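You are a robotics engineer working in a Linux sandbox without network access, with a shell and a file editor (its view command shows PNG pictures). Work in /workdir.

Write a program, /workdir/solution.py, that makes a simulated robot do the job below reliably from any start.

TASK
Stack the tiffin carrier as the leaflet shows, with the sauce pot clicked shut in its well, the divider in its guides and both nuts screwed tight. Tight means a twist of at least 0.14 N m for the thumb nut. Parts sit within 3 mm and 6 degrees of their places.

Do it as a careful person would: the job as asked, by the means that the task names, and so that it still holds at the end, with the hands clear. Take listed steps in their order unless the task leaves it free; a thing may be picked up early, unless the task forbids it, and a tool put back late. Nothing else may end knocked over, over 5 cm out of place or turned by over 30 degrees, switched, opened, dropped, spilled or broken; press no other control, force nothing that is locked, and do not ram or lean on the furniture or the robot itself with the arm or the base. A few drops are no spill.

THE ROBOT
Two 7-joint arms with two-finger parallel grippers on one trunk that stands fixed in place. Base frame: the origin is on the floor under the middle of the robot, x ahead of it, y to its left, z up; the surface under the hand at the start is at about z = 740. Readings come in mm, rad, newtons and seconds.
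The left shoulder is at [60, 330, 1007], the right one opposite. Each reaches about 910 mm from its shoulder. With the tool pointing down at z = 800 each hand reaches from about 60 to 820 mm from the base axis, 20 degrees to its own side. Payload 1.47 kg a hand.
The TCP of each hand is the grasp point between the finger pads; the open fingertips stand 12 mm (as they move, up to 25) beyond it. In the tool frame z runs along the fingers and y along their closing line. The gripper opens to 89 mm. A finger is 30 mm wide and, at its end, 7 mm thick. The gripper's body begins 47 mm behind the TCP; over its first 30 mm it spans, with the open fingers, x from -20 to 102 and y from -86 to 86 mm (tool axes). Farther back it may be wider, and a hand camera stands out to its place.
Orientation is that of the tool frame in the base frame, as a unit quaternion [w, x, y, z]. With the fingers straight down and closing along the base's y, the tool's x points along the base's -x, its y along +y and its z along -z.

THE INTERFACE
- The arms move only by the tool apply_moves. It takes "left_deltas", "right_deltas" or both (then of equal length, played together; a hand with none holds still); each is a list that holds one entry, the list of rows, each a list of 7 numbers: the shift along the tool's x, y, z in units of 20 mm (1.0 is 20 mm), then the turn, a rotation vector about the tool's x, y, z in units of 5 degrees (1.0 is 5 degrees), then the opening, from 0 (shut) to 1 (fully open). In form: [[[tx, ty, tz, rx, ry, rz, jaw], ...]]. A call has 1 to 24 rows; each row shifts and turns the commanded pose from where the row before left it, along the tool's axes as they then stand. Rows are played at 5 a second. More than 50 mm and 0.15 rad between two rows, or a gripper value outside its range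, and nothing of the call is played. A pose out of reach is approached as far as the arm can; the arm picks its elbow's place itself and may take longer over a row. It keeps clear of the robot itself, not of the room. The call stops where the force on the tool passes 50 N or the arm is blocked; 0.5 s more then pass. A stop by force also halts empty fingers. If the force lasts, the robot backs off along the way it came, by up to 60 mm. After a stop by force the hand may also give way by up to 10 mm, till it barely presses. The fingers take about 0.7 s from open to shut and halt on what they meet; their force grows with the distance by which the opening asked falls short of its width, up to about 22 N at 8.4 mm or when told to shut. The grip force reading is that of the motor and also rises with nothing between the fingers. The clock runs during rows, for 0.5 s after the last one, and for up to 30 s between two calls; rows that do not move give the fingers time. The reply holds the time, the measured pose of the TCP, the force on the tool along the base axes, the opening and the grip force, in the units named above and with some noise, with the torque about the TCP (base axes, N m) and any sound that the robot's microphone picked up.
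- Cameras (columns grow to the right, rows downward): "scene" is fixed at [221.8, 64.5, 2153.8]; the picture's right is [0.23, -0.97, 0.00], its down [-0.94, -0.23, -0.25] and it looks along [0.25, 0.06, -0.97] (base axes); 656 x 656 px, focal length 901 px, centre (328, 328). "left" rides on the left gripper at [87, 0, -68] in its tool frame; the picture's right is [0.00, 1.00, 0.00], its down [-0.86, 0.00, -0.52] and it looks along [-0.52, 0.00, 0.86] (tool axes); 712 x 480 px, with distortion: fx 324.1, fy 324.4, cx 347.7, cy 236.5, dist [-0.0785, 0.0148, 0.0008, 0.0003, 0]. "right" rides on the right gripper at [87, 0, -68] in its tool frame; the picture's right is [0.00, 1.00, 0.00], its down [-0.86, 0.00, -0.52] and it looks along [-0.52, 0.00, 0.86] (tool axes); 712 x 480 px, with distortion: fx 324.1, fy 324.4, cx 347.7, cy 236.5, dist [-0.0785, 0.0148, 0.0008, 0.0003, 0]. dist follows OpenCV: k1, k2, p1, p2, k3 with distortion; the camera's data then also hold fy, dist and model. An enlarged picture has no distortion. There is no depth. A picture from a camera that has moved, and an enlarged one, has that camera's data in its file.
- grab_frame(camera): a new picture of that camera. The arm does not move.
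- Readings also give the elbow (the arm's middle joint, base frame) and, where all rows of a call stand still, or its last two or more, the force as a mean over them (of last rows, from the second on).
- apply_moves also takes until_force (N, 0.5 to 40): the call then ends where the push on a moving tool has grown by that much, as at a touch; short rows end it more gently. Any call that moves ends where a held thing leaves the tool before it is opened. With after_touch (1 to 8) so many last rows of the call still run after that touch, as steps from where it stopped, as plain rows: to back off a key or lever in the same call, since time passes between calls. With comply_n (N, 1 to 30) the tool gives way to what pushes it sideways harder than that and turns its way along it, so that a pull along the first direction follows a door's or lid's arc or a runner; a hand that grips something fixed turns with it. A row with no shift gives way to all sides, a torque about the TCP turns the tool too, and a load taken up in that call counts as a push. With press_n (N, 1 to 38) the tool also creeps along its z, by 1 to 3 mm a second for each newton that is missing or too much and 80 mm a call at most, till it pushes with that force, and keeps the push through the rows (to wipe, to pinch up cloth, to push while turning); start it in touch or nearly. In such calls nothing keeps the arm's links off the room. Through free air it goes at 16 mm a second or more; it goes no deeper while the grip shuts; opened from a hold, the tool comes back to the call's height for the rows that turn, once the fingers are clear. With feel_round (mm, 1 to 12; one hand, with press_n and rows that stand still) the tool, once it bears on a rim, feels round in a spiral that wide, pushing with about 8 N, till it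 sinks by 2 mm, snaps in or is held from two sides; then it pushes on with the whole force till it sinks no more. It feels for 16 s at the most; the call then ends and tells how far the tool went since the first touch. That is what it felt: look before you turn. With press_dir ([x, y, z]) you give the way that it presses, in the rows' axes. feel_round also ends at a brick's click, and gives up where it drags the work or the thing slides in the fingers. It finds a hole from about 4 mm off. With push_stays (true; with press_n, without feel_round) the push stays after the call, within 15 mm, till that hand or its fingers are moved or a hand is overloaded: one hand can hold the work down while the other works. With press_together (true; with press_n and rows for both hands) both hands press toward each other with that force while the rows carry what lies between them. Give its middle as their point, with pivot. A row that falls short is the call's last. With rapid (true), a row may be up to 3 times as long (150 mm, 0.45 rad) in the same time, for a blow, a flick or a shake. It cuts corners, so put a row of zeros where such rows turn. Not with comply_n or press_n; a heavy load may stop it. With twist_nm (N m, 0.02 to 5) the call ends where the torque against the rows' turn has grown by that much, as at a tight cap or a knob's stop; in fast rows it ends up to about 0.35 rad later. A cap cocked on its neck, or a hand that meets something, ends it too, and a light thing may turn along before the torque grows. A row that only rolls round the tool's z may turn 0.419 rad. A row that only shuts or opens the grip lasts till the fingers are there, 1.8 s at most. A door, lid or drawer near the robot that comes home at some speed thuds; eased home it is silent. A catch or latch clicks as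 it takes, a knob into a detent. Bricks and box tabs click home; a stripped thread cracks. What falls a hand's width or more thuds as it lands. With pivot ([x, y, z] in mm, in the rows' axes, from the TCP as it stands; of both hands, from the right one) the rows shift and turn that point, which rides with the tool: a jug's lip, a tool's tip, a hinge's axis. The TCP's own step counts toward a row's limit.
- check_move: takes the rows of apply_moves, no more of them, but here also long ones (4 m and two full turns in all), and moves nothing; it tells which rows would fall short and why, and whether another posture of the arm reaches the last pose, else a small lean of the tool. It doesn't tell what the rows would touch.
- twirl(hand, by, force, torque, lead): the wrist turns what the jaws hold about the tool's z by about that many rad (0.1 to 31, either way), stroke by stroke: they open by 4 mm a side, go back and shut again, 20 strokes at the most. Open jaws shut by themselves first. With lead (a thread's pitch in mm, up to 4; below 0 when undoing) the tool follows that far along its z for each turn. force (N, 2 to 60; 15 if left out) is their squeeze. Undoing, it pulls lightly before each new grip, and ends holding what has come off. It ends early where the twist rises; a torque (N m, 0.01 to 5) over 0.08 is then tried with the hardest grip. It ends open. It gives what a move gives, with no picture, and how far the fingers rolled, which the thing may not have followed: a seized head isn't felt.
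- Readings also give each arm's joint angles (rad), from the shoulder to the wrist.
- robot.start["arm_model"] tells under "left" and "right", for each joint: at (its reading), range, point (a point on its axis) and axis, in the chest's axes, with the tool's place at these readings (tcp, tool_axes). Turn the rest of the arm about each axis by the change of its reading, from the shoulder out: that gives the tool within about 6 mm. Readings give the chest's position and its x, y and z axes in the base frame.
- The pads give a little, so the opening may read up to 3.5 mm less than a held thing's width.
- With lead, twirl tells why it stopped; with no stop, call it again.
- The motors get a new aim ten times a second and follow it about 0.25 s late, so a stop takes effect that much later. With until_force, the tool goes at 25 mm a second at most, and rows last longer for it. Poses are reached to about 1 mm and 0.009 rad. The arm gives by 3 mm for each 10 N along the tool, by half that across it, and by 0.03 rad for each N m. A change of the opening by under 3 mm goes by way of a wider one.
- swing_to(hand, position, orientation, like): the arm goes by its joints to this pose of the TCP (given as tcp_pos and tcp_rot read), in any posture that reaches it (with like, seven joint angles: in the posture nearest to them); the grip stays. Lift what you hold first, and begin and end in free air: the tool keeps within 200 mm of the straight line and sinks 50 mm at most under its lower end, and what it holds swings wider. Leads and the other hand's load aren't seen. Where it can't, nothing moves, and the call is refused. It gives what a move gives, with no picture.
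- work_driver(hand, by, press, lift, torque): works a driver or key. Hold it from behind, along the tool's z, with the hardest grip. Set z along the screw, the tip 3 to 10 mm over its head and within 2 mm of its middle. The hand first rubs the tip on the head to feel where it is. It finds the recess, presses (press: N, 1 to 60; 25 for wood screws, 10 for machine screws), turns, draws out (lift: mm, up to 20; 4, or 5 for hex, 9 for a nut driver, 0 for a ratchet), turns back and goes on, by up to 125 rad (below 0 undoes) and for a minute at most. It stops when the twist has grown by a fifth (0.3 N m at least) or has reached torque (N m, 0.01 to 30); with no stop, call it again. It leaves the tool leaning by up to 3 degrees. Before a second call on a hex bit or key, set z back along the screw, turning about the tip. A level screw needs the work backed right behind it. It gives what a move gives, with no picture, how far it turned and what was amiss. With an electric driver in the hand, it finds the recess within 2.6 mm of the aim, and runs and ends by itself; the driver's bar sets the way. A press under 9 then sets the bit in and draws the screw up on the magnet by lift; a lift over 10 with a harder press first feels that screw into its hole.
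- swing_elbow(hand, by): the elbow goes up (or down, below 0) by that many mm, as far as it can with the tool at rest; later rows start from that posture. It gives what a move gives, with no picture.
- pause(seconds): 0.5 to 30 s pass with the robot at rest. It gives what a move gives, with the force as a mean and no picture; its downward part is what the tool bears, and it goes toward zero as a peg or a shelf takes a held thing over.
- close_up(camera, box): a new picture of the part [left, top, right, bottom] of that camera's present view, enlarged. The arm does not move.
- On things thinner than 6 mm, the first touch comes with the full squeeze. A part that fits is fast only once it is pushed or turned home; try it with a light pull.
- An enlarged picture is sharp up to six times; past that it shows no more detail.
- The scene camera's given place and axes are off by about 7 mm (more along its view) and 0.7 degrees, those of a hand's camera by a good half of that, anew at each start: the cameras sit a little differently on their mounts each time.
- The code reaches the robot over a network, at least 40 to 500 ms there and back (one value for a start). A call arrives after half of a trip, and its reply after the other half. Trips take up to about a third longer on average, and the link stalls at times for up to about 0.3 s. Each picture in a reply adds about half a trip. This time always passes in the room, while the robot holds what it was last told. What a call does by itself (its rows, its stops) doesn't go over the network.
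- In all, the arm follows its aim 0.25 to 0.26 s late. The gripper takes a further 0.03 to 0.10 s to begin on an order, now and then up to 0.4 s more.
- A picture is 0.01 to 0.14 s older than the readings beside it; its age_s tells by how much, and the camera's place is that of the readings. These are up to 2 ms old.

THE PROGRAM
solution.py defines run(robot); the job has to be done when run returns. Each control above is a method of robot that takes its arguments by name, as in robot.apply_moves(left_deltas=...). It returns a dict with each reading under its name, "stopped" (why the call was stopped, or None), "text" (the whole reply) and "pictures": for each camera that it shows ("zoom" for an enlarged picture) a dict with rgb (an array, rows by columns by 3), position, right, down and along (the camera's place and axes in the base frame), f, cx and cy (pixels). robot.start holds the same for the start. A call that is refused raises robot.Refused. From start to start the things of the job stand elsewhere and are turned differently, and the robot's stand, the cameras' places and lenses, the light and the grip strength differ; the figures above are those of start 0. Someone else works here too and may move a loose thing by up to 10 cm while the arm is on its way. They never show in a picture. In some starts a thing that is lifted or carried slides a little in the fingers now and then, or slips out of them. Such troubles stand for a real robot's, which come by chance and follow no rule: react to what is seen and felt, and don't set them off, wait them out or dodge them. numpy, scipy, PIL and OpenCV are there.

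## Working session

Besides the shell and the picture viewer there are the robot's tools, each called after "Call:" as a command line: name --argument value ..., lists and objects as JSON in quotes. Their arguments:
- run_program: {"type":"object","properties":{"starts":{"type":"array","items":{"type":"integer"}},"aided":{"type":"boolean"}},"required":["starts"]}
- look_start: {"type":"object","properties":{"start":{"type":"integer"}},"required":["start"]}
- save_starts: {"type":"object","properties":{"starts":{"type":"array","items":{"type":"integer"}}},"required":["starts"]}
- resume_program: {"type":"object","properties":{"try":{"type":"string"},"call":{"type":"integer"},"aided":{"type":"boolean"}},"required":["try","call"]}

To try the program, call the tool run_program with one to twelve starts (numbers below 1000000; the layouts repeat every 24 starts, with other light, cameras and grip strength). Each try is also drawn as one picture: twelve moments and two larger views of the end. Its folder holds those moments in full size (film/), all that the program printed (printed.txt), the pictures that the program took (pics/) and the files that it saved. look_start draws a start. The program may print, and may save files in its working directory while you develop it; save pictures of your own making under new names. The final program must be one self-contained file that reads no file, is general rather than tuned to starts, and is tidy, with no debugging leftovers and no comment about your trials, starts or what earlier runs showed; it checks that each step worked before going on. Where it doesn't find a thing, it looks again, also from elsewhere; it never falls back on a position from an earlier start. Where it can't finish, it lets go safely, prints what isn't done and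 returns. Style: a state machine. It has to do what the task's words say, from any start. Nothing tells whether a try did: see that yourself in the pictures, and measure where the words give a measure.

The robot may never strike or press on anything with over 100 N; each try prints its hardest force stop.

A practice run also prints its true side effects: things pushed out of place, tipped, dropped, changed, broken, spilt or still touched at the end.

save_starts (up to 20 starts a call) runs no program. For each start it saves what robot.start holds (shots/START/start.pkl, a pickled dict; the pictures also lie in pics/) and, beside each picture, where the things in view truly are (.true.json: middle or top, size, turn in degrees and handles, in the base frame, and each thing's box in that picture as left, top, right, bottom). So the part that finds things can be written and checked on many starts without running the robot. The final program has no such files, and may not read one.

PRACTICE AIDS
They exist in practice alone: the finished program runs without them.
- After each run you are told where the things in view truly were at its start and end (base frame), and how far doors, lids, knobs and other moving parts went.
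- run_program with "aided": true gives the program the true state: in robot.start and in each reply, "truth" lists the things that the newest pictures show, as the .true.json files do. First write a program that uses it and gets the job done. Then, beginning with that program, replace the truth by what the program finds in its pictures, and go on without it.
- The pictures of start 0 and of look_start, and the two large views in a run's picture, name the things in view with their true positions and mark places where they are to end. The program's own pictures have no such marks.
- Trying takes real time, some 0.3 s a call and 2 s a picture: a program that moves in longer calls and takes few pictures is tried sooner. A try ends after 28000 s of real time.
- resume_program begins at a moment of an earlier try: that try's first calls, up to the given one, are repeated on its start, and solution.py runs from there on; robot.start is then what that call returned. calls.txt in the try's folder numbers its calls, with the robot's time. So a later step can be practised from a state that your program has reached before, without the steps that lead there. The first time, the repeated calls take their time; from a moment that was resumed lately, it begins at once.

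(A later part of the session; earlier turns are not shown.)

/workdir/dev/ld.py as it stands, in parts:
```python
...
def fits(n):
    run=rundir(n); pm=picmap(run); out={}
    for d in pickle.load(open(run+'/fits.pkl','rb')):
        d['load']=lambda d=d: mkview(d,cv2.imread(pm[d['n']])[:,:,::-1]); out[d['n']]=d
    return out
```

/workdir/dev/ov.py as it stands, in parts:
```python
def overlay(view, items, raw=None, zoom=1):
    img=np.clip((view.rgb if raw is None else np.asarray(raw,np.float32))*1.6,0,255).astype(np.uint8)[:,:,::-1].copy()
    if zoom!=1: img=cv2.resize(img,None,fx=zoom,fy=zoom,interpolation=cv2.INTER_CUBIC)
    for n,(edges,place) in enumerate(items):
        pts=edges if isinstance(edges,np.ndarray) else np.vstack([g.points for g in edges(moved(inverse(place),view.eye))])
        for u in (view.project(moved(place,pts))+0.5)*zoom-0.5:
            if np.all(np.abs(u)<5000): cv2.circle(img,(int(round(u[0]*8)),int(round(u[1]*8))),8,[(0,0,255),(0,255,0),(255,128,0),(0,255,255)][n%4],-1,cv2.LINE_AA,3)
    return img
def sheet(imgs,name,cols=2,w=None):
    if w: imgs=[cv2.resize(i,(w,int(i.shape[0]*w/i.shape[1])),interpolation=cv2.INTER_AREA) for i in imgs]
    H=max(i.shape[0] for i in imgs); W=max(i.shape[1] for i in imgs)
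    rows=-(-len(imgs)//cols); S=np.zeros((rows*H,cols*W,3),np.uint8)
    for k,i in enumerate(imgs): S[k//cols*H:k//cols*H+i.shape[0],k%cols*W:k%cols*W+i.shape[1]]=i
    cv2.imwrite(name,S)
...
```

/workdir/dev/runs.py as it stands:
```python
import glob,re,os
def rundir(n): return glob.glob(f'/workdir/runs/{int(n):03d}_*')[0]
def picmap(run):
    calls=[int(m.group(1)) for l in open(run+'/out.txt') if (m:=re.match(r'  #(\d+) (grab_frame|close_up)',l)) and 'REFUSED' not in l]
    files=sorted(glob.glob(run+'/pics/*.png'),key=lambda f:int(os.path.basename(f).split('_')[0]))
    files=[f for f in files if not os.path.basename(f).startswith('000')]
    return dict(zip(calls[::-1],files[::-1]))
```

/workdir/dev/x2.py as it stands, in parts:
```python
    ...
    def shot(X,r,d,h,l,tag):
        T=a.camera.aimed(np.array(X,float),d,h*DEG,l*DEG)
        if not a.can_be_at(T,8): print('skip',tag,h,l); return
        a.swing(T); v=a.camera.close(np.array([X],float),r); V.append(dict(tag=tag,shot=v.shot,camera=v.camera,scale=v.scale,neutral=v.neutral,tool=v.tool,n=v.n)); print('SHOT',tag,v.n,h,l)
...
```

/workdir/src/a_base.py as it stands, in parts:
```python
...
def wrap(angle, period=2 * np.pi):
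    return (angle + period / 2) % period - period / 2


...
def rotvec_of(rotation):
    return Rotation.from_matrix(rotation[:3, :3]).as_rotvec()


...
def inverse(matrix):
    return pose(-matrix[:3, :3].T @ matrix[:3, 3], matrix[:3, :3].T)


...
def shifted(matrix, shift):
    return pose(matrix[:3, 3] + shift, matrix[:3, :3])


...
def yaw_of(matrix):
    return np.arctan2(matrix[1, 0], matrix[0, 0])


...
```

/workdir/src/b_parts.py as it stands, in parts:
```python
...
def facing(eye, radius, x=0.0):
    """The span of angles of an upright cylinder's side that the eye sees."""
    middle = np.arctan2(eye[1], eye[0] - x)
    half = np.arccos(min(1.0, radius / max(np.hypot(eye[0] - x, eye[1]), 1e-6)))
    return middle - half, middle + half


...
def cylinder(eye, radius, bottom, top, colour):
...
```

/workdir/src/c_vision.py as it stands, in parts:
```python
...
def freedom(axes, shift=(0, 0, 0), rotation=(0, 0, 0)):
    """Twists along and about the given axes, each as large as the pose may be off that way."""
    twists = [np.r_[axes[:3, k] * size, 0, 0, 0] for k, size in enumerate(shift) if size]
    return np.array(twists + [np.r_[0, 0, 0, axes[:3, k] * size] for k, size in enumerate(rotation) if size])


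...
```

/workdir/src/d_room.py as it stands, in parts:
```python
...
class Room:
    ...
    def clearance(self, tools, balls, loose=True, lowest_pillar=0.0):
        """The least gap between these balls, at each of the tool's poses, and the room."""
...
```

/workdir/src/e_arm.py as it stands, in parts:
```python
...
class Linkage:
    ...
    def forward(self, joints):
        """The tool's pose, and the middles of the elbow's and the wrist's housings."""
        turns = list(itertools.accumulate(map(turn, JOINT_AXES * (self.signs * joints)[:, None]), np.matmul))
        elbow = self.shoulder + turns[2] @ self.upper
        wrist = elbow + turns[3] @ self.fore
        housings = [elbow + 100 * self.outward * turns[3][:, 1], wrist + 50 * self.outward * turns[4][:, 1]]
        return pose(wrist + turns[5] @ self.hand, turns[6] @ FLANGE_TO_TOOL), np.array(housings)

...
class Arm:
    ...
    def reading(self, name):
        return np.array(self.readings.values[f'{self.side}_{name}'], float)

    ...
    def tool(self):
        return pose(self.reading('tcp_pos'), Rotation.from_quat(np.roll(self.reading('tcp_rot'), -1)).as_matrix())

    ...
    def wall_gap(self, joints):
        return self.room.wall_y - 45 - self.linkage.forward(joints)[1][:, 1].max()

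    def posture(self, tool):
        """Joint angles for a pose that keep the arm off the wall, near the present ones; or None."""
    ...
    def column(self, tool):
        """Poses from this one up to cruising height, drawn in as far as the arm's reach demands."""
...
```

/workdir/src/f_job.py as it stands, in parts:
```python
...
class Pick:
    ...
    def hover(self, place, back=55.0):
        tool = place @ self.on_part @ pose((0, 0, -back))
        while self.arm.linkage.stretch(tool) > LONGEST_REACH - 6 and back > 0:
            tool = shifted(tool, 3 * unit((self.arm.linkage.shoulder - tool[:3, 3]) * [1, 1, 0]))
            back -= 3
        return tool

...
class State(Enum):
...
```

```bash
cd /workdir; cat dev/ld.py dev/tik.py dev/log.sh dev/sh.py dev/ov.py; ls runs/010_start0 | head -80 | tr '\n' ' '; tail -15 runs/010_start0/out.txt; ls shots/0; head -c 1500 shots/0/pics/*scene.true.json
```

```text
import pickle,time,sys,glob
exec(''.join(open(f).read() for f in sorted(glob.glob('/workdir/src/*.py')))+open('/workdir/dev/ov.py').read()+open('/workdir/dev/runs.py').read())
np.set_printoptions(precision=2,suppress=True,linewidth=180)
def mkview(d,rgb=None):
    shot=dict(d['shot']); 
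    if rgb is not None: shot['rgb']=rgb
    v=View(shot,d['camera'],d['scale'],d['neutral']); v.tool=d['tool']; v.shot=shot; v.n=d['n']
    if 'mask' in d: v.mask=np.unpackbits(d['mask'])[:v.mask.size].reshape(v.mask.shape)
    return v
def fits(n):
    run=rundir(n); pm=picmap(run); out={}
    for d in pickle.load(open(run+'/fits.pkl','rb')):
        d['load']=lambda d=d: mkview(d,cv2.imread(pm[d['n']])[:,:,::-1]); out[d['n']]=d
    return out
import pickle,time
exec(''.join(open(f'/workdir/src/{n}.py').read() for n in('a_base','b_parts','c_vision','d_room','e_arm')))
class Fake:
    def __init__(s,n): s.start=pickle.load(open(f'/workdir/shots/{n}/start.pkl','rb'))
if __name__=='__main__':
  for n in range(24):
    r=Fake(n); room=Room(); rd=Readings(r.start); L=Arm(r,'left',rd,room); R=Arm(r,'right',rd,room)
    room.find_wall(L.camera.view(L.camera.shot)); print(n,room.wall_y,round(L.wall_gap(L.reading('joint angles'))),end='; ')
  for a in (L,R):
    T=a.linkage.forward(a.reading('joint angles'))[0]; print(np.round(T-a.tool,2)[:3].ravel())
    for p,h,l in(([600,170,950],90,0),([780,0,780],0,30),([300,a.linkage.shoulder[1],1050],120,0)):
        G=pose(p,tool_down(h*DEG,l*DEG,0)); t=time.time(); q=a.posture(G)
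        print(None if q is None else (np.round(q,2),np.abs(a.linkage.forward(q)[0]-G).max().round(3),a.wall_gap(q).round()),round(time.time()-t,4))
#!/bin/bash
# log.sh RUN [FROM [TO]] : compact log
f=$(ls -d /workdir/runs/$(printf %03d $1)_*)/out.txt
awk -v a=${2:-0} -v b=${3:-99999} '{ if (match($0,/^  #[0-9]+/)) n=substr($0,4,RLENGTH-3)+0; if (n>=a && n<=b) print }' $f | grep -v -E "grab_frame|close_up" | sed -E 's/the force on the tool changed by as much as was asked; the commanded pose is now the measured one/TOUCH/; s/ \(left hand\)//' | cut -c1-${W:-230}
import sys,cv2,numpy as np,glob
exec(open('/workdir/dev/ov.py').read()+open('/workdir/dev/runs.py').read())
run=rundir(sys.argv[1]); pm=picmap(run); ims=[]; cols=2; w=None
for a in sys.argv[2:]:
    if a[0]=='c': cols=int(a[1:]); continue
    if a[0]=='w': w=int(a[1:]); continue
    if a[0]=='@': run=rundir(a[1:]); pm=picmap(run); continue
    raw=a[0]=='r'; n=int(a.lstrip('r'))
    f=[] if raw else sorted(glob.glob(f'{run}/f{n:04d}_*.jpg'))
    if f: i=cv2.imread(f[-1])
    else: i=cv2.imread(pm[n]); i=np.clip(i*1.35,0,255).astype(np.uint8)
    cv2.putText(i,a,(5,20),0,0.7,(255,0,255),2); ims.append(i)
sheet(ims,'/workdir/dev/o.png',cols,w)
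def overlay(view, items, raw=None, zoom=1):
    img=np.clip((view.rgb if raw is None else np.asarray(raw,np.float32))*1.6,0,255).astype(np.uint8)[:,:,::-1].copy()
    if zoom!=1: img=cv2.resize(img,None,fx=zoom,fy=zoom,interpolation=cv2.INTER_CUBIC)
    for n,(edges,place) in enumerate(items):
        pts=edges if isinstance(edges,np.ndarray) else np.vstack([g.points for g in edges(moved(inverse(place),view.eye))])
        for u in (view.project(moved(place,pts))+0.5)*zoom-0.5:
            if np.all(np.abs(u)<5000): cv2.circle(img,(int(round(u[0]*8)),int(round(u[1]*8))),8,[(0,0,255),(0,255,0),(255,128,0),(0,255,255)][n%4],-1,cv2.LINE_AA,3)
    return img
def sheet(imgs,name,cols=2,w=None):
    if w: imgs=[cv2.resize(i,(w,int(i.shape[0]*w/i.shape[1])),interpolation=cv2.INTER_AREA) for i in imgs]
    H=max(i.shape[0] for i in imgs); W=max(i.shape[1] for i in imgs)
    rows=-(-len(imgs)//cols); S=np.zeros((rows*H,cols*W,3),np.uint8)
    for k,i in enumerate(imgs): S[k//cols*H:k//cols*H+i.shape[0],k%cols*W:k%cols*W+i.shape[1]]=i
    cv2.imwrite(name,S)
def dims(pairs, edges, reach=0.7, names=None):
    """pairs: (view, place). For each edge group the outward and z offset that fits best."""
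    n=len(edges(moved(inverse(pairs[0][1]),pairs[0][0].eye)))
    for g in range(n):
        A=[];b=[]
        for v,P in pairs:
            E=edges(moved(inverse(P),v.eye))
            if g>=len(E): continue
            e=E[g]; tr=Trace(v,lambda eye:[e],P,2*reach)
            if not len(tr.points): continue
            off,w=edge_rows(tr,reach)
            keep=v.shows(moved(P,e.points),6); out=(e.outward@P[:3,:3].T)[keep]
            g1=((v.project(tr.points+1e-2*out)-tr.pixels)*tr.normals).sum(1)/1e-2
            g2=((v.project(tr.points+1e-2*P[:3,2])-tr.pixels)*tr.normals).sum(1)/1e-2
            A.append(np.c_[g1,g2]*w[:,None]); b.append(off*w)
        if not A: continue
        A=np.vstack(A); b=np.concatenate(b); x=np.linalg.lstsq(np.vstack([A,0.5*np.eye(2)]),np.r_[b,0,0],rcond=None)[0]
        print(g,np.round(e.points.mean(0),1),'out %.2f dz %.2f'%tuple(x),'rms %.2f'%np.sqrt(np.mean((A@x-b)**2)),len(b))
calls.txt f0017_measure_frame_edges.jpg f0023_measure_tin_edges.jpg f0050_measure_tin_edges.jpg f0084_measure_frame_edges.jpg f0090_measure_tin_edges.jpg f0096_measure_tin_edges.jpg f0101_measure_hold_tin_edges.jpg f0107_measure_hold_tin_edges.jpg f0108_state_align_posts.jpg f0112_measure_hold_tin_edges.jpg f0124_state_check_tin_edges.jpg f0130_measure_pot_edges.jpg f0136_measure_pot_edges.jpg f0141_measure_hold_pot_edges.jpg f0147_measure_hold_pot_edges.jpg f0157_measure_pot_edges.jpg f0163_measure_pot_edges.jpg f0168_measure_hold_pot_edges.jpg f0174_measure_hold_pot_edges.jpg f0175_state_align_tin_edges.jpg f0179_measure_hold_pot_edges.jpg f0188_state_check_pot_edges.jpg f0194_measure_stopper_edges.jpg f0200_measure_stopper_edges.jpg f0205_measure_hold_stopper_edges.jpg f0211_measure_hold_stopper_edges.jpg f0212_state_align_pot_edges.jpg f0216_measure_hold_stopper_edges.jpg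 f0250_state_check_stopper_edges.jpg f0256_measure_tin_edges.jpg film film.png fits.pkl out.txt pics printed.txt room0017.png room0090.png room0130.png room0157.png room0194.png room0256.png s0.pkl s102.pkl s109.pkl s121.pkl s124.pkl s130.pkl s142.pkl s151.pkl s157.pkl s169.pkl s17.pkl s176.pkl s185.pkl s188.pkl s194.pkl s206.pkl s213.pkl s223.pkl s247.pkl s250.pkl s256.pkl s84.pkl s90.pkl solution.py   File "solution.py", line 1332, in run
    self.state = getattr(self, 'state_' + self.state.name.lower())()
                 ~~~~~~~~~~~~~~~~~~~~~~~~~~~~~~~~~~~~~~~~~~~~~~~~~^^
  File "solution.py", line 1690, in g
    try: return f(job)
                ~^^^^^
  File "solution.py", line 1438, in state_pick
    arm.travel(pick.hover(self.place))
    ~~~~~~~~~~^^^^^^^^^^^^^^^^^^^^^^^^
  File "solution.py", line 1134, in travel
    self.swing(column[-1])
    ~~~~~~~~~~^^^^^^^^^^^^
  File "solution.py", line 1122, in swing
    raise Trouble(f'the {self.side} arm has no clear way to {np.round(goal[:3, 3])}')
<run_path>.Trouble: the left arm has no clear way to [ 706.  359. 1025.]
pics
start.pkl
{"time_s": 0.0, "things": [{"name": "tiffin frame", "centre": [605.0, 175.0, 832.0], "size": [162.0, 120.0, 184.0], "yaw": -86.0, "tilt": 0, "foot_top_z": [740.0, 924.0], "box": [252, 264, 353, 343]}, {"name": "green tiffin tin", "centre": [427.0, 404.0, 762.0], "size": [160.0, 113.0, 45.0], "yaw": -100.0, "tilt": 0, "foot_top_z": [740.0, 785.0], "box": [99, 344, 182, 414]}, {"name": "yellow tiffin tin", "centre": [774.0, 336.0, 762.0], "size": [160.0, 113.0, 45.0], "yaw": -87.0, "tilt": 0, "foot_top_z": [740.0, 785.0], "box": [183, 151, 281, 222]}, {"name": "pink tiffin tin", "centre": [547.0, -111.0, 762.0], "size": [160.0, 113.0, 45.0], "yaw": -106.0, "tilt": 0, "foot_top_z": [740.0,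 785.0], "box": [425, 347, 435, 355]}, {"name": "divider", "centre": [715.0, 97.0, 761.0], "size": [98.0, 3.0, 34.0], "yaw": -91.0, "tilt": 0, "foot_top_z": [744.0, 778.0], "box": [336, 241, 395, 263]}, {"name": "sauce pot", "centre": [785.0, 88.0, 752.0], "size": [36.0, 36.0, 25.0], "yaw": -12.0, "tilt": 0, "foot_top_z": [740.0, 765.0], "box": [368, 203, 390, 229]}, {"name": "tiffin lid", "centre": [715.0, -46.0, 752.0], "size": [112.0, 112.0, 24.0], "yaw": -97.0, "tilt": 0, "foot_top_z": [740.0, 764.0], "box": [415, 242, 483, 307]}, {"name": "tiffin handle", "centre": [766.0, -169.0, 761.0], "size": [162.0, 24.0, 43.0], "yaw": 16.0, "tilt": 0, "foot_top_z": [740.0, 783.0], "box": [515, 216, 540, 310]}, {"name": "sauce pot stopper", "centre": [471.0, 110.0, 747.0], "size": [36.0, 36.0, 15.0], 
```

```bash
cd /workdir; cat > dev/lj.py <<'E'
# exec after ld.py: loadjob(path)
class _L(pickle.Unpickler):
    def persistent_load(s,p): return None if p[0]=='robot' else State[p[1]] if p[0]=='state' else STEPS[p[1]] if p[0]=='step' else globals()[p[1]]
def loadjob(path): return _L(open(path,'rb')).load()
def truth(n):
    d=json.load(open(glob.glob(f'/workdir/shots/{n}/pics/*scene.true.json')[0])); out={}
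    for f in glob.glob(f'/workdir/shots/{n}/pics/*.true.json'):
        for t in json.load(open(f))['things']: out[(t['name'],tuple(t['centre']))]=t
    return list(out.values())
import json
E
cat > dev/t1.py <<'E'
exec(open('/workdir/dev/ld.py').read()+open('/workdir/dev/lj.py').read())
j=loadjob('/workdir/runs/010_start0/s256.pkl'); a=j.left
q=a.reading('joint angles'); print(q,a.tool[:3,3],yaw_of(a.tool)/DEG)
a.opening=j.pick.opening; col=a.column(j.pick.hover(j.place)); e=a.posture(col[-1]); print(e)
for s in np.linspace(0,1,13):
    p=q+s*(e-q); T=a.linkage.forward(p)[0]; print(T[:3,3],round(yaw_of(T)/DEG),round(j.room.clearance([T],a.balls)),round(a.wall_gap(p)))
print(j.room.wall_y)
S=np.array([60,330.])
for n in range(24):
    d=[t for t in truth(n) if t['name']=='divider']
    if not d: print(n,'none'); continue
    d=d[0]; c=np.array(d['centre'][:2]); print(n,c,d['yaw'],round(np.linalg.norm(c-S)),'angle to radial',round(wrap(d['yaw']*DEG-np.arctan2(*(c-S)[::-1]),np.pi)/DEG), [ (t['size'],t['foot_top_z']) for t in truth(n) if t['name']=='divider holder'][:1])
E
python3 dev/t1.py
```

```text
[-2.27 -0.58  2.04  1.66  0.8   0.74 -0.48] [ 735.2  340.2 1013.4] 0.5724138641334883
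[ 0.28  0.78 -0.7   0.87  0.47  1.62  0.87]
[ 735.1   341.06 1013.64] 1 87 100
[ 726.16  313.02 1137.54] 6 113 109
[ 700.02  305.64 1240.09] 14 110 98
[ 670.25  320.71 1313.32] 25 75 66
[ 648.44  352.7  1352.96] 34 26 21
[ 640.97  391.49 1358.77] 41 -29 -29
[ 647.95  426.25 1334.42] 44 -76 -73
[ 664.51  448.84 1286.83] 47 -107 -103
[ 683.63  455.66 1225.12] 49 -116 -115
[ 699.14  447.39 1159.37] 52 -101 -106
[ 707.83  427.12 1099.24] 56 -61 -74
[ 709.7  397.6 1052.7] 61 -18 -20
[ 706.42  359.24 1025.04] 63 31 57
492.0
0 [715.  97.] -91.0 695 angle to radial -71 [([70.0, 40.0, 16.0], [740.0, 756.0])]
1 [766. 188.] -86.0 720 angle to radial -75 []
2 [761. 140.] -66.0 726 angle to radial -51 [([70.0, 40.0, 16.0], [740.0, 756.0])]
3 [744. 185.] -76.0 699 angle to radial -64 []
4 [755. 252.] -100.0 699 angle to radial 86 []
5 [790. 133.] -120.0 756 angle to radial 75 []
6 [718.  83.] -127.0 703 angle to radial 74 []
7 [726. 251.] -98.0 671 angle to radial 89 [([70.0, 40.0, 16.0], [740.0, 756.0])]
8 [755. 126.] -75.0 724 angle to radial -59 [([70.0, 40.0, 16.0], [740.0, 756.0])]
9 [762. 206.] -100.0 713 angle to radial -90 [([70.0, 40.0, 16.0], [740.0, 756.0])]
10 [774. 171.] -90.0 731 angle to radial -77 [([70.0, 40.0, 16.0], [740.0, 756.0])]
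11 [755. 191.] -89.0 709 angle to radial -78 []
12 [797. 128.] -107.0 764 angle to radial 88 []
13 [743. 193.] -95.0 697 angle to radial -84 []
14 [754.  86.] -64.0 736 angle to radial -45 []
15 [784. 160.] -77.0 744 angle to radial -64 []
16 [772.  64.] -85.0 760 angle to radial -65 []
17 [773. 126.] -108.0 742 angle to radial 88 []
18 [756. 171.] -81.0 714 angle to radial -68 [([70.0, 40.0, 16.0], [740.0, 756.0])]
19 [755. 250.] -114.0 700 angle to radial 73 []
20 [755. 138.] -77.0 721 angle to radial -62 []
21 [748. 111.] -114.0 722 angle to radial 84 []
22 [729. 235.] -110.0 676 angle to radial 78 [([70.0, 40.0, 16.0], [740.0, 756.0])]
23 [763. 167.] -65.0 722 angle to radial -52 []
```

```bash
cd /workdir; python3 dev/sh.py 10 r168 r179 r205 r216 r101 r112 c2 w640; grep -E "FIT|PICK" runs/010_start0/out.txt | cut -c1-170
```

```text
 FIT measure frame_edges #17 at [607.98 177.92 740.  ] yaw 94.6 tilt 0.0 moved [-0.02  0.92  0.  ] [0.   0.   0.59] agree 0.54
 FIT measure frame_edges #17 at [608.59 178.02 734.45] yaw 94.6 tilt 0.3 moved [ 0.61  0.11 -5.55] [-0.27 -0.08 -0.01] agree 0.88
 FIT measure tin_edges #23 at [425.06 408.13 740.  ] yaw 80.3 tilt 0.0 moved [0.06 0.63 0.  ] [0.   0.   0.35] agree 0.64
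 FIT measure tin_edges #23 at [425.21 407.41 737.59] yaw 80.4 tilt 0.7 moved [ 0.15 -0.72 -2.41] [-0.42  0.5   0.02] agree 0.96
 FIT measure tin_edges #50 at [ 546.41 -111.3   740.  ] yaw 73.9 tilt 0.0 moved [-0.09 -0.8   0.  ] [ 0.    0.   -0.06] agree 0.88
 FIT measure frame_edges #84 at [605.2  174.85 740.  ] yaw 94.5 tilt 0.0 moved [ 0.2  -0.65  0.  ] [0.   0.   0.52] agree 0.77
 FIT measure tin_edges #90 at [426.62 404.01 740.  ] yaw 80.3 tilt 0.0 moved [ 0.12 -0.49  0.  ] [0.   0.   0.26] agree 0.96
 PICK left lean 0 at [480.83 394.71 788.9 ] heading -100 gap 32.9 relay None
 FIT measure tin_edges #96 at [426.87 403.99 740.  ] yaw 80.3 tilt 0.0 moved [ 0.25 -0.02  0.  ] [ 0.  0. -0.] agree 0.98
 FIT measure_hold tin_edges #101 at [427.54 403.19 739.96] yaw 80.9 tilt 0.3 moved [ 0.67 -0.8  -0.04] [-0.24  0.09  0.63] agree 0.98
 FIT measure_hold tin_edges #107 at [723.39 182.   938.51] yaw -85.4 tilt 0.4 moved [-0.15 -0.3  -0.01] [-0.31 -0.4  -0.11] agree 0.91
 FIT state_align posts #108 at [605.26 174.69 740.  ] yaw 94.4 tilt 0.0 moved [ 0.06 -0.16  0.  ] [ 0.   0.  -0.1] agree 0.82
 FIT measure_hold tin_edges #112 at [603.71 173.57 894.55] yaw -85.4 tilt 0.5 moved [-0.38  0.    0.11] [-0.37 -0.09 -0.08] agree 0.95
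 FIT state_check tin_edges #124 at [604.64 176.3  747.77] yaw -85.2 tilt 0.1 moved [-0.62  1.61 -0.23] [-0.    0.09  0.33] agree 0.89
 FIT measure pot_edges #130 at [784.08  87.92 740.  ] yaw 90.0 tilt 0.0 moved [ 0.83 -0.33  0.  ] [0. 0. 0.] agree 0.79
 PICK left lean 20 at [783.74  87.92 778.14] heading 0 gap 17.5 relay [580. -20.]
 FIT measure pot_edges #136 at [784.52  88.2  740.  ] yaw 90.0 tilt 0.0 moved [0.44 0.28 0.  ] [0. 0. 0.] agree 0.86
 FIT measure_hold pot_edges #141 at [786.12  88.45 741.66] yaw 90.0 tilt 1.0 moved [1.6  0.25 1.66] [-0.94 -0.23  0.01] agree 0.77
 FIT measure_hold pot_edges #147 at [581.07 -19.85 803.13] yaw 90.1 tilt 0.9 moved [0.89 0.25 1.41] [ 0.68 -0.42 -0.  ] agree 0.66
 FIT measure pot_edges #157 at [575.85 -17.79 740.  ] yaw 180.0 tilt 0.0 moved [ 0.1  -0.29  0.  ] [0. 0. 0.] agree 0.79
 PICK left lean 0 at [575.85 -17.79 774.49] heading 30 gap 19.1 relay None
 FIT measure pot_edges #163 at [575.89 -18.1  740.  ] yaw 180.0 tilt 0.0 moved [ 0.04 -0.32  0.  ] [0. 0. 0.] agree 0.79
 FIT measure_hold pot_edges #168 at [572.52 -20.56 736.91] yaw -179.9 tilt 1.5 moved [-3.37 -2.46 -3.09] [ 0.71 -1.28  0.12] agree 0.72
 FIT measure_hold pot_edges #174 at [604.93 175.64 937.82] yaw -174.9 tilt 0.2 moved [ 0.09 -0.12 -0.06] [-0.15 -0.14  0.07] agree 0.82
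 FIT state_align tin_edges #175 at [604.27 175.98 747.77] yaw -85.4 tilt 0.1 moved [-0.38 -0.32  0.  ] [ 0.    0.   -0.11] agree 0.83
 FIT measure_hold pot_edges #179 at [604.39 176.08 768.91] yaw -175.4 tilt 0.3 moved [ 0.15 -0.03  0.07] [0.12 0.1  0.  ] agree 0.84
 FIT state_check pot_edges #188 at [603.39 175.7  751.63] yaw -175.4 tilt 1.5 moved [-0.88 -0.29 -0.37] [ 0.66 -1.3  -0.  ] agree 0.82
 FIT measure stopper_edges #194 at [470.32 109.98 740.  ] yaw 135.0 tilt 0.0 moved [-0.06 -0.39  0.  ] [0. 0. 0.] agree 0.72
 PICK left lean 0 at [470.32 109.98 771.79] heading 0 gap 26.5 relay None
 FIT measure stopper_edges #200 at [470.78 109.61 740.  ] yaw 135.0 tilt 0.0 moved [ 0.46 -0.37  0.  ] [0. 0. 0.] agree 0.88
 FIT measure_hold stopper_edges #205 at [470.02 109.49 739.43] yaw 135.0 tilt 2.1 moved [-0.76 -0.12 -0.57] [ 1.56 -1.45  0.01] agree 1.00
 FIT measure_hold stopper_edges #211 at [603.58 175.41 938.25] yaw 169.8 tilt 0.6 moved [-0.24 -0.14 -0.25] [ 0.21 -0.36  0.  ] agree 0.95
 FIT state_align pot_edges #212 at [603.29 175.81 751.63] yaw -175.4 tilt 1.5 moved [-0.1   0.11  0.  ] [0. 0. 0.] agree 0.87
 FIT measure_hold stopper_edges #216 at [602.88 177.27 785.5 ] yaw 169.9 tilt 0.1 moved [ 0.   -0.01  0.05] [ 0.03 -0.07  0.  ] agree 0.98
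 FIT state_check stopper_edges #250 at [605.56 176.3  770.61] yaw 169.6 tilt 2.7 moved [ 2.27  0.5  -0.09] [ 1.84 -1.91 -0.  ] agree 0.99
 FIT measure tin_edges #256 at [773.61 335.49 740.  ] yaw 93.5 tilt 0.0 moved [-0.39 -1.01  0.  ] [ 0.    0.   -0.52] agree 0.91
 PICK left lean 0 at [724.4  360.05 788.9 ] heading 63 gap 30.6 relay None
```

View /workdir/dev/o.png

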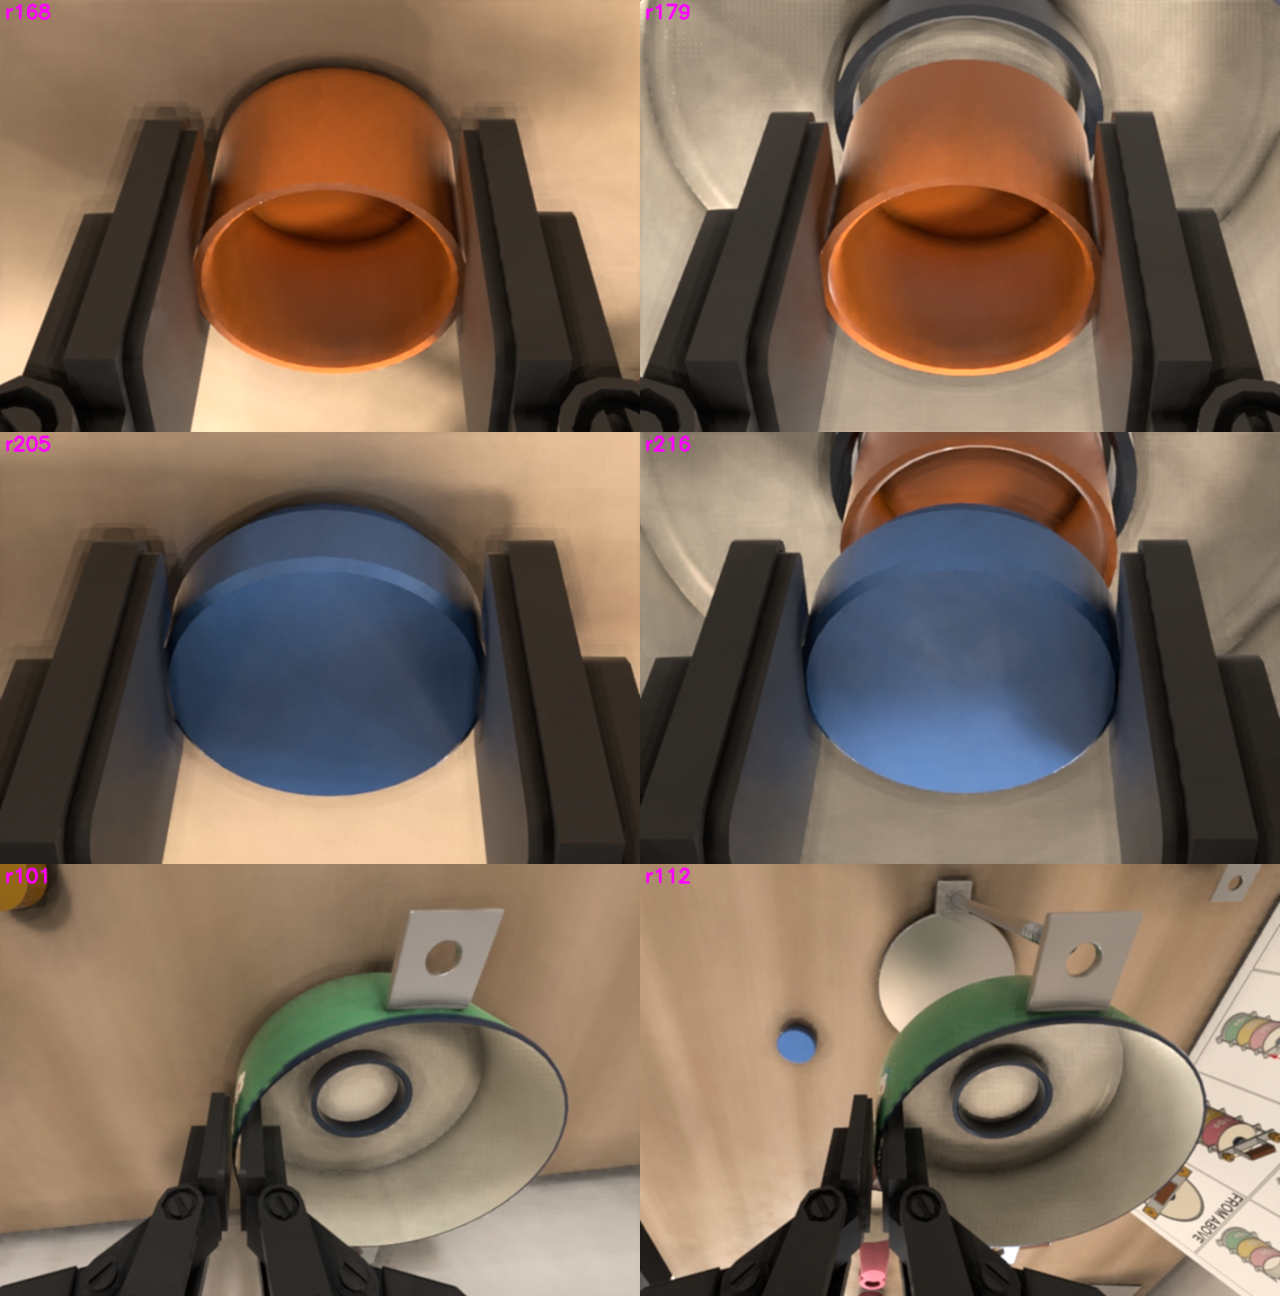

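```bash
cd /workdir; cat > dev/t2.py <<'E'
exec(open('/workdir/dev/ld.py').read())
F=fits(10)
def pot_edges(eye):
    first,last=facing(eye,24)
    return cylinder(eye, 18, 0, 25, 'orange') + [arc(16.5, 25, 'any', 36), arc(18,25,'any',16,(first,last))]
rng=np.random.default_rng(0); ims=[]
for n,E in ((141,pot_edges),(147,pot_edges),(168,pot_edges),(174,pot_edges),(179,pot_edges),(205,stopper_edges),(211,stopper_edges),(216,stopper_edges)):
    d=F[n]; v=d['load'](); base={141:141,147:141,168:168,174:168,179:168}.get(n,205)
    h0=inverse(F[base]['tool'])@F[base]['guess']; print(n,'prior',h0[:3,3]); h0[1,3]=0
    for k in range(4):
        h=shifted(h0,rng.uniform(-3,3,3)*[1,0,1]*(k>0))
        P,ag=fit([v],E,v.tool@h,freedom(v.tool,(4,0,4),(0,0.08,0)),freedom(v.tool,(2,0.5,2),(0.01,0.04,0.01)),v.tool[:3,3])
        g=inverse(v.tool)@P; print('   ',g[:3,3],rotvec_of(g@inverse(h0))/DEG,round(ag,2))
        if k==0 and n in(168,179,205,216): ims.append(overlay(v,[(E,P),(E,v.tool@h0)],v.shot['rgb']))
sheet(ims,'/workdir/dev/o.png',2)
E
python3 dev/t2.py; dev/log.sh 10 158 170
```

```text
141 prior [-11.6    2.45  35.36]
    [-12.21  -0.01  35.64] [ 0.29 -0.47  0.11] 0.99
    [-12.21  -0.01  35.64] [ 0.28 -0.47  0.11] 0.99
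    [-12.21  -0.01  35.64] [ 0.28 -0.47  0.11] 0.99
    [-12.21  -0.01  35.64] [ 0.28 -0.46  0.11] 0.99
147 prior [-11.6    2.45  35.36]
    [-12.14   0.    35.71] [ 0.31 -0.29  0.12] 1.0
    [-12.14   0.    35.71] [ 0.31 -0.29  0.12] 1.0
    [-12.14   0.    35.71] [ 0.31 -0.3   0.12] 1.0
    [-12.14   0.    35.71] [ 0.31 -0.29  0.12] 1.0
168 prior [-0.92 -0.9  34.7 ]
    [-3.32  0.02 35.46] [-0.1  -1.06  0.  ] 0.98
    [-3.32  0.02 35.46] [-0.1  -1.07  0.  ] 0.98
    [-3.32  0.02 35.46] [-0.1  -1.07  0.  ] 0.98
    [-3.32  0.02 35.46] [-0.1  -1.07  0.  ] 0.98
174 prior [-0.92 -0.9  34.7 ]
    [-3.3  -0.02 35.46] [-0.02 -1.    0.  ] 0.98
    [-3.3  -0.02 35.46] [-0.02 -1.    0.  ] 0.98
    [-3.31 -0.02 35.47] [-0.01 -1.    0.  ] 0.98
    [-3.31 -0.03 35.48] [-0.01 -1.    0.  ] 0.98
179 prior [-0.92 -0.9  34.7 ]
    [-3.21 -0.01 35.36] [-0.03 -1.03  0.  ] 0.95
    [-3.21 -0.01 35.36] [-0.03 -1.03  0.  ] 0.95
    [-3.21 -0.01 35.36] [-0.03 -1.02  0.  ] 0.95
    [-3.21 -0.01 35.36] [-0.03 -1.02  0.  ] 0.95
205 prior [-0.58 -0.14 31.8 ]
    [-1.32 -0.03 32.35] [-0.02 -2.12 -0.  ] 0.98
    [-1.32 -0.03 32.36] [-0.03 -2.13 -0.  ] 1.0
    [-1.32 -0.03 32.35] [-0.04 -2.12 -0.  ] 1.0
    [-1.32 -0.03 32.36] [-0.04 -2.12 -0.  ] 1.0
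211 prior [-0.58 -0.14 31.8 ]
    [-1.63 -0.05 32.61] [ 0.07 -2.52  0.  ] 0.95
    [-1.64 -0.05 32.62] [ 0.07 -2.53  0.  ] 0.95
    [-1.63 -0.04 32.62] [ 0.07 -2.54  0.  ] 0.95
    [-1.63 -0.04 32.61] [ 0.07 -2.52  0.  ] 0.95
216 prior [-0.58 -0.14 31.8 ]
    [-1.66 -0.04 32.6 ] [ 0.06 -2.71  0.  ] 0.98
    [-1.8  -0.05 32.73] [ 0.08 -2.88  0.  ] 0.95
    [-1.69 -0.05 32.62] [ 0.08 -2.65  0.  ] 0.98
    [-1.83 -0.05 32.75] [ 0.08 -2.91  0.  ] 0.95
  #158 262s apply2 l [550.8, 3.3, 1013.8] w53.4 F[0.08, 0.15, 0.12] M[0.02, 0.0, -0.02]  
  #159 263s apply1 l [549.7, 2.7, 1025.4] w53.4 F[0.3, -0.2, 0.0] M[0.04, 0.01, 0.0]  
  #160 266s swing l [575.5, -18.1, 1024.7] w53.4 F[-0.6, 0.5, 0.5] M[-0.02, -0.04, 0.02]  
  #161 268s apply8 l [576.6, -16.0, 829.6] w53.4 F[1.1, 0.4, 0.0] M[0.0, -0.02, 0.01]  
  #162 269s pause l [576.4, -16.3, 829.8] w53.4 F[0.01, 0.0, 0.05] M[0.03, -0.05, 0.0]  
 FIT measure pot_edges #163 at [575.89 -18.1  740.  ] yaw 180.0 tilt 0.0 moved [ 0.04 -0.32  0.  ] [0. 0. 0.] agree 0.79
  #164 271s apply2 l [576.9, -17.1, 810.3] w53.4 F[-1.3, 0.2, 0.1] M[0.01, 0.05, 0.02]  
  #165 273s apply8 l [576.5, -18.9, 774.7] w53.4 F[0.3, -0.3, -0.7] M[0.0, -0.02, -0.01] {'until_force': 6} 
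  #166 274s apply2 l [577.2, -18.4, 774.7] w35.7 F[0.25, 0.08, -0.1] M[-0.01, -0.02, -0.03]  
  #167 276s pause l [577.2, -18.4, 774.7] w35.7 F[0.16, 0.04, 0.08] M[0.0, 0.0, -0.03]  
 FIT measure_hold pot_edges #168 at [572.52 -20.56 736.91] yaw -179.9 tilt 1.5 moved [-3.37 -2.46 -3.09] [ 0.71 -1.28  0.12] agree 0.72
  #169 278s apply4 l [576.8, -18.5, 798.9] w35.7 F[-0.3, -0.4, 0.0] M[0.02, -0.03, 0.0]  
== state_align step 1 call 169
  #170 281s apply10 l [576.8, -18.6, 1024.6] w35.7 F[0.4, -0.4, 0.2] M[0.0, 0.0, -0.04]  
```

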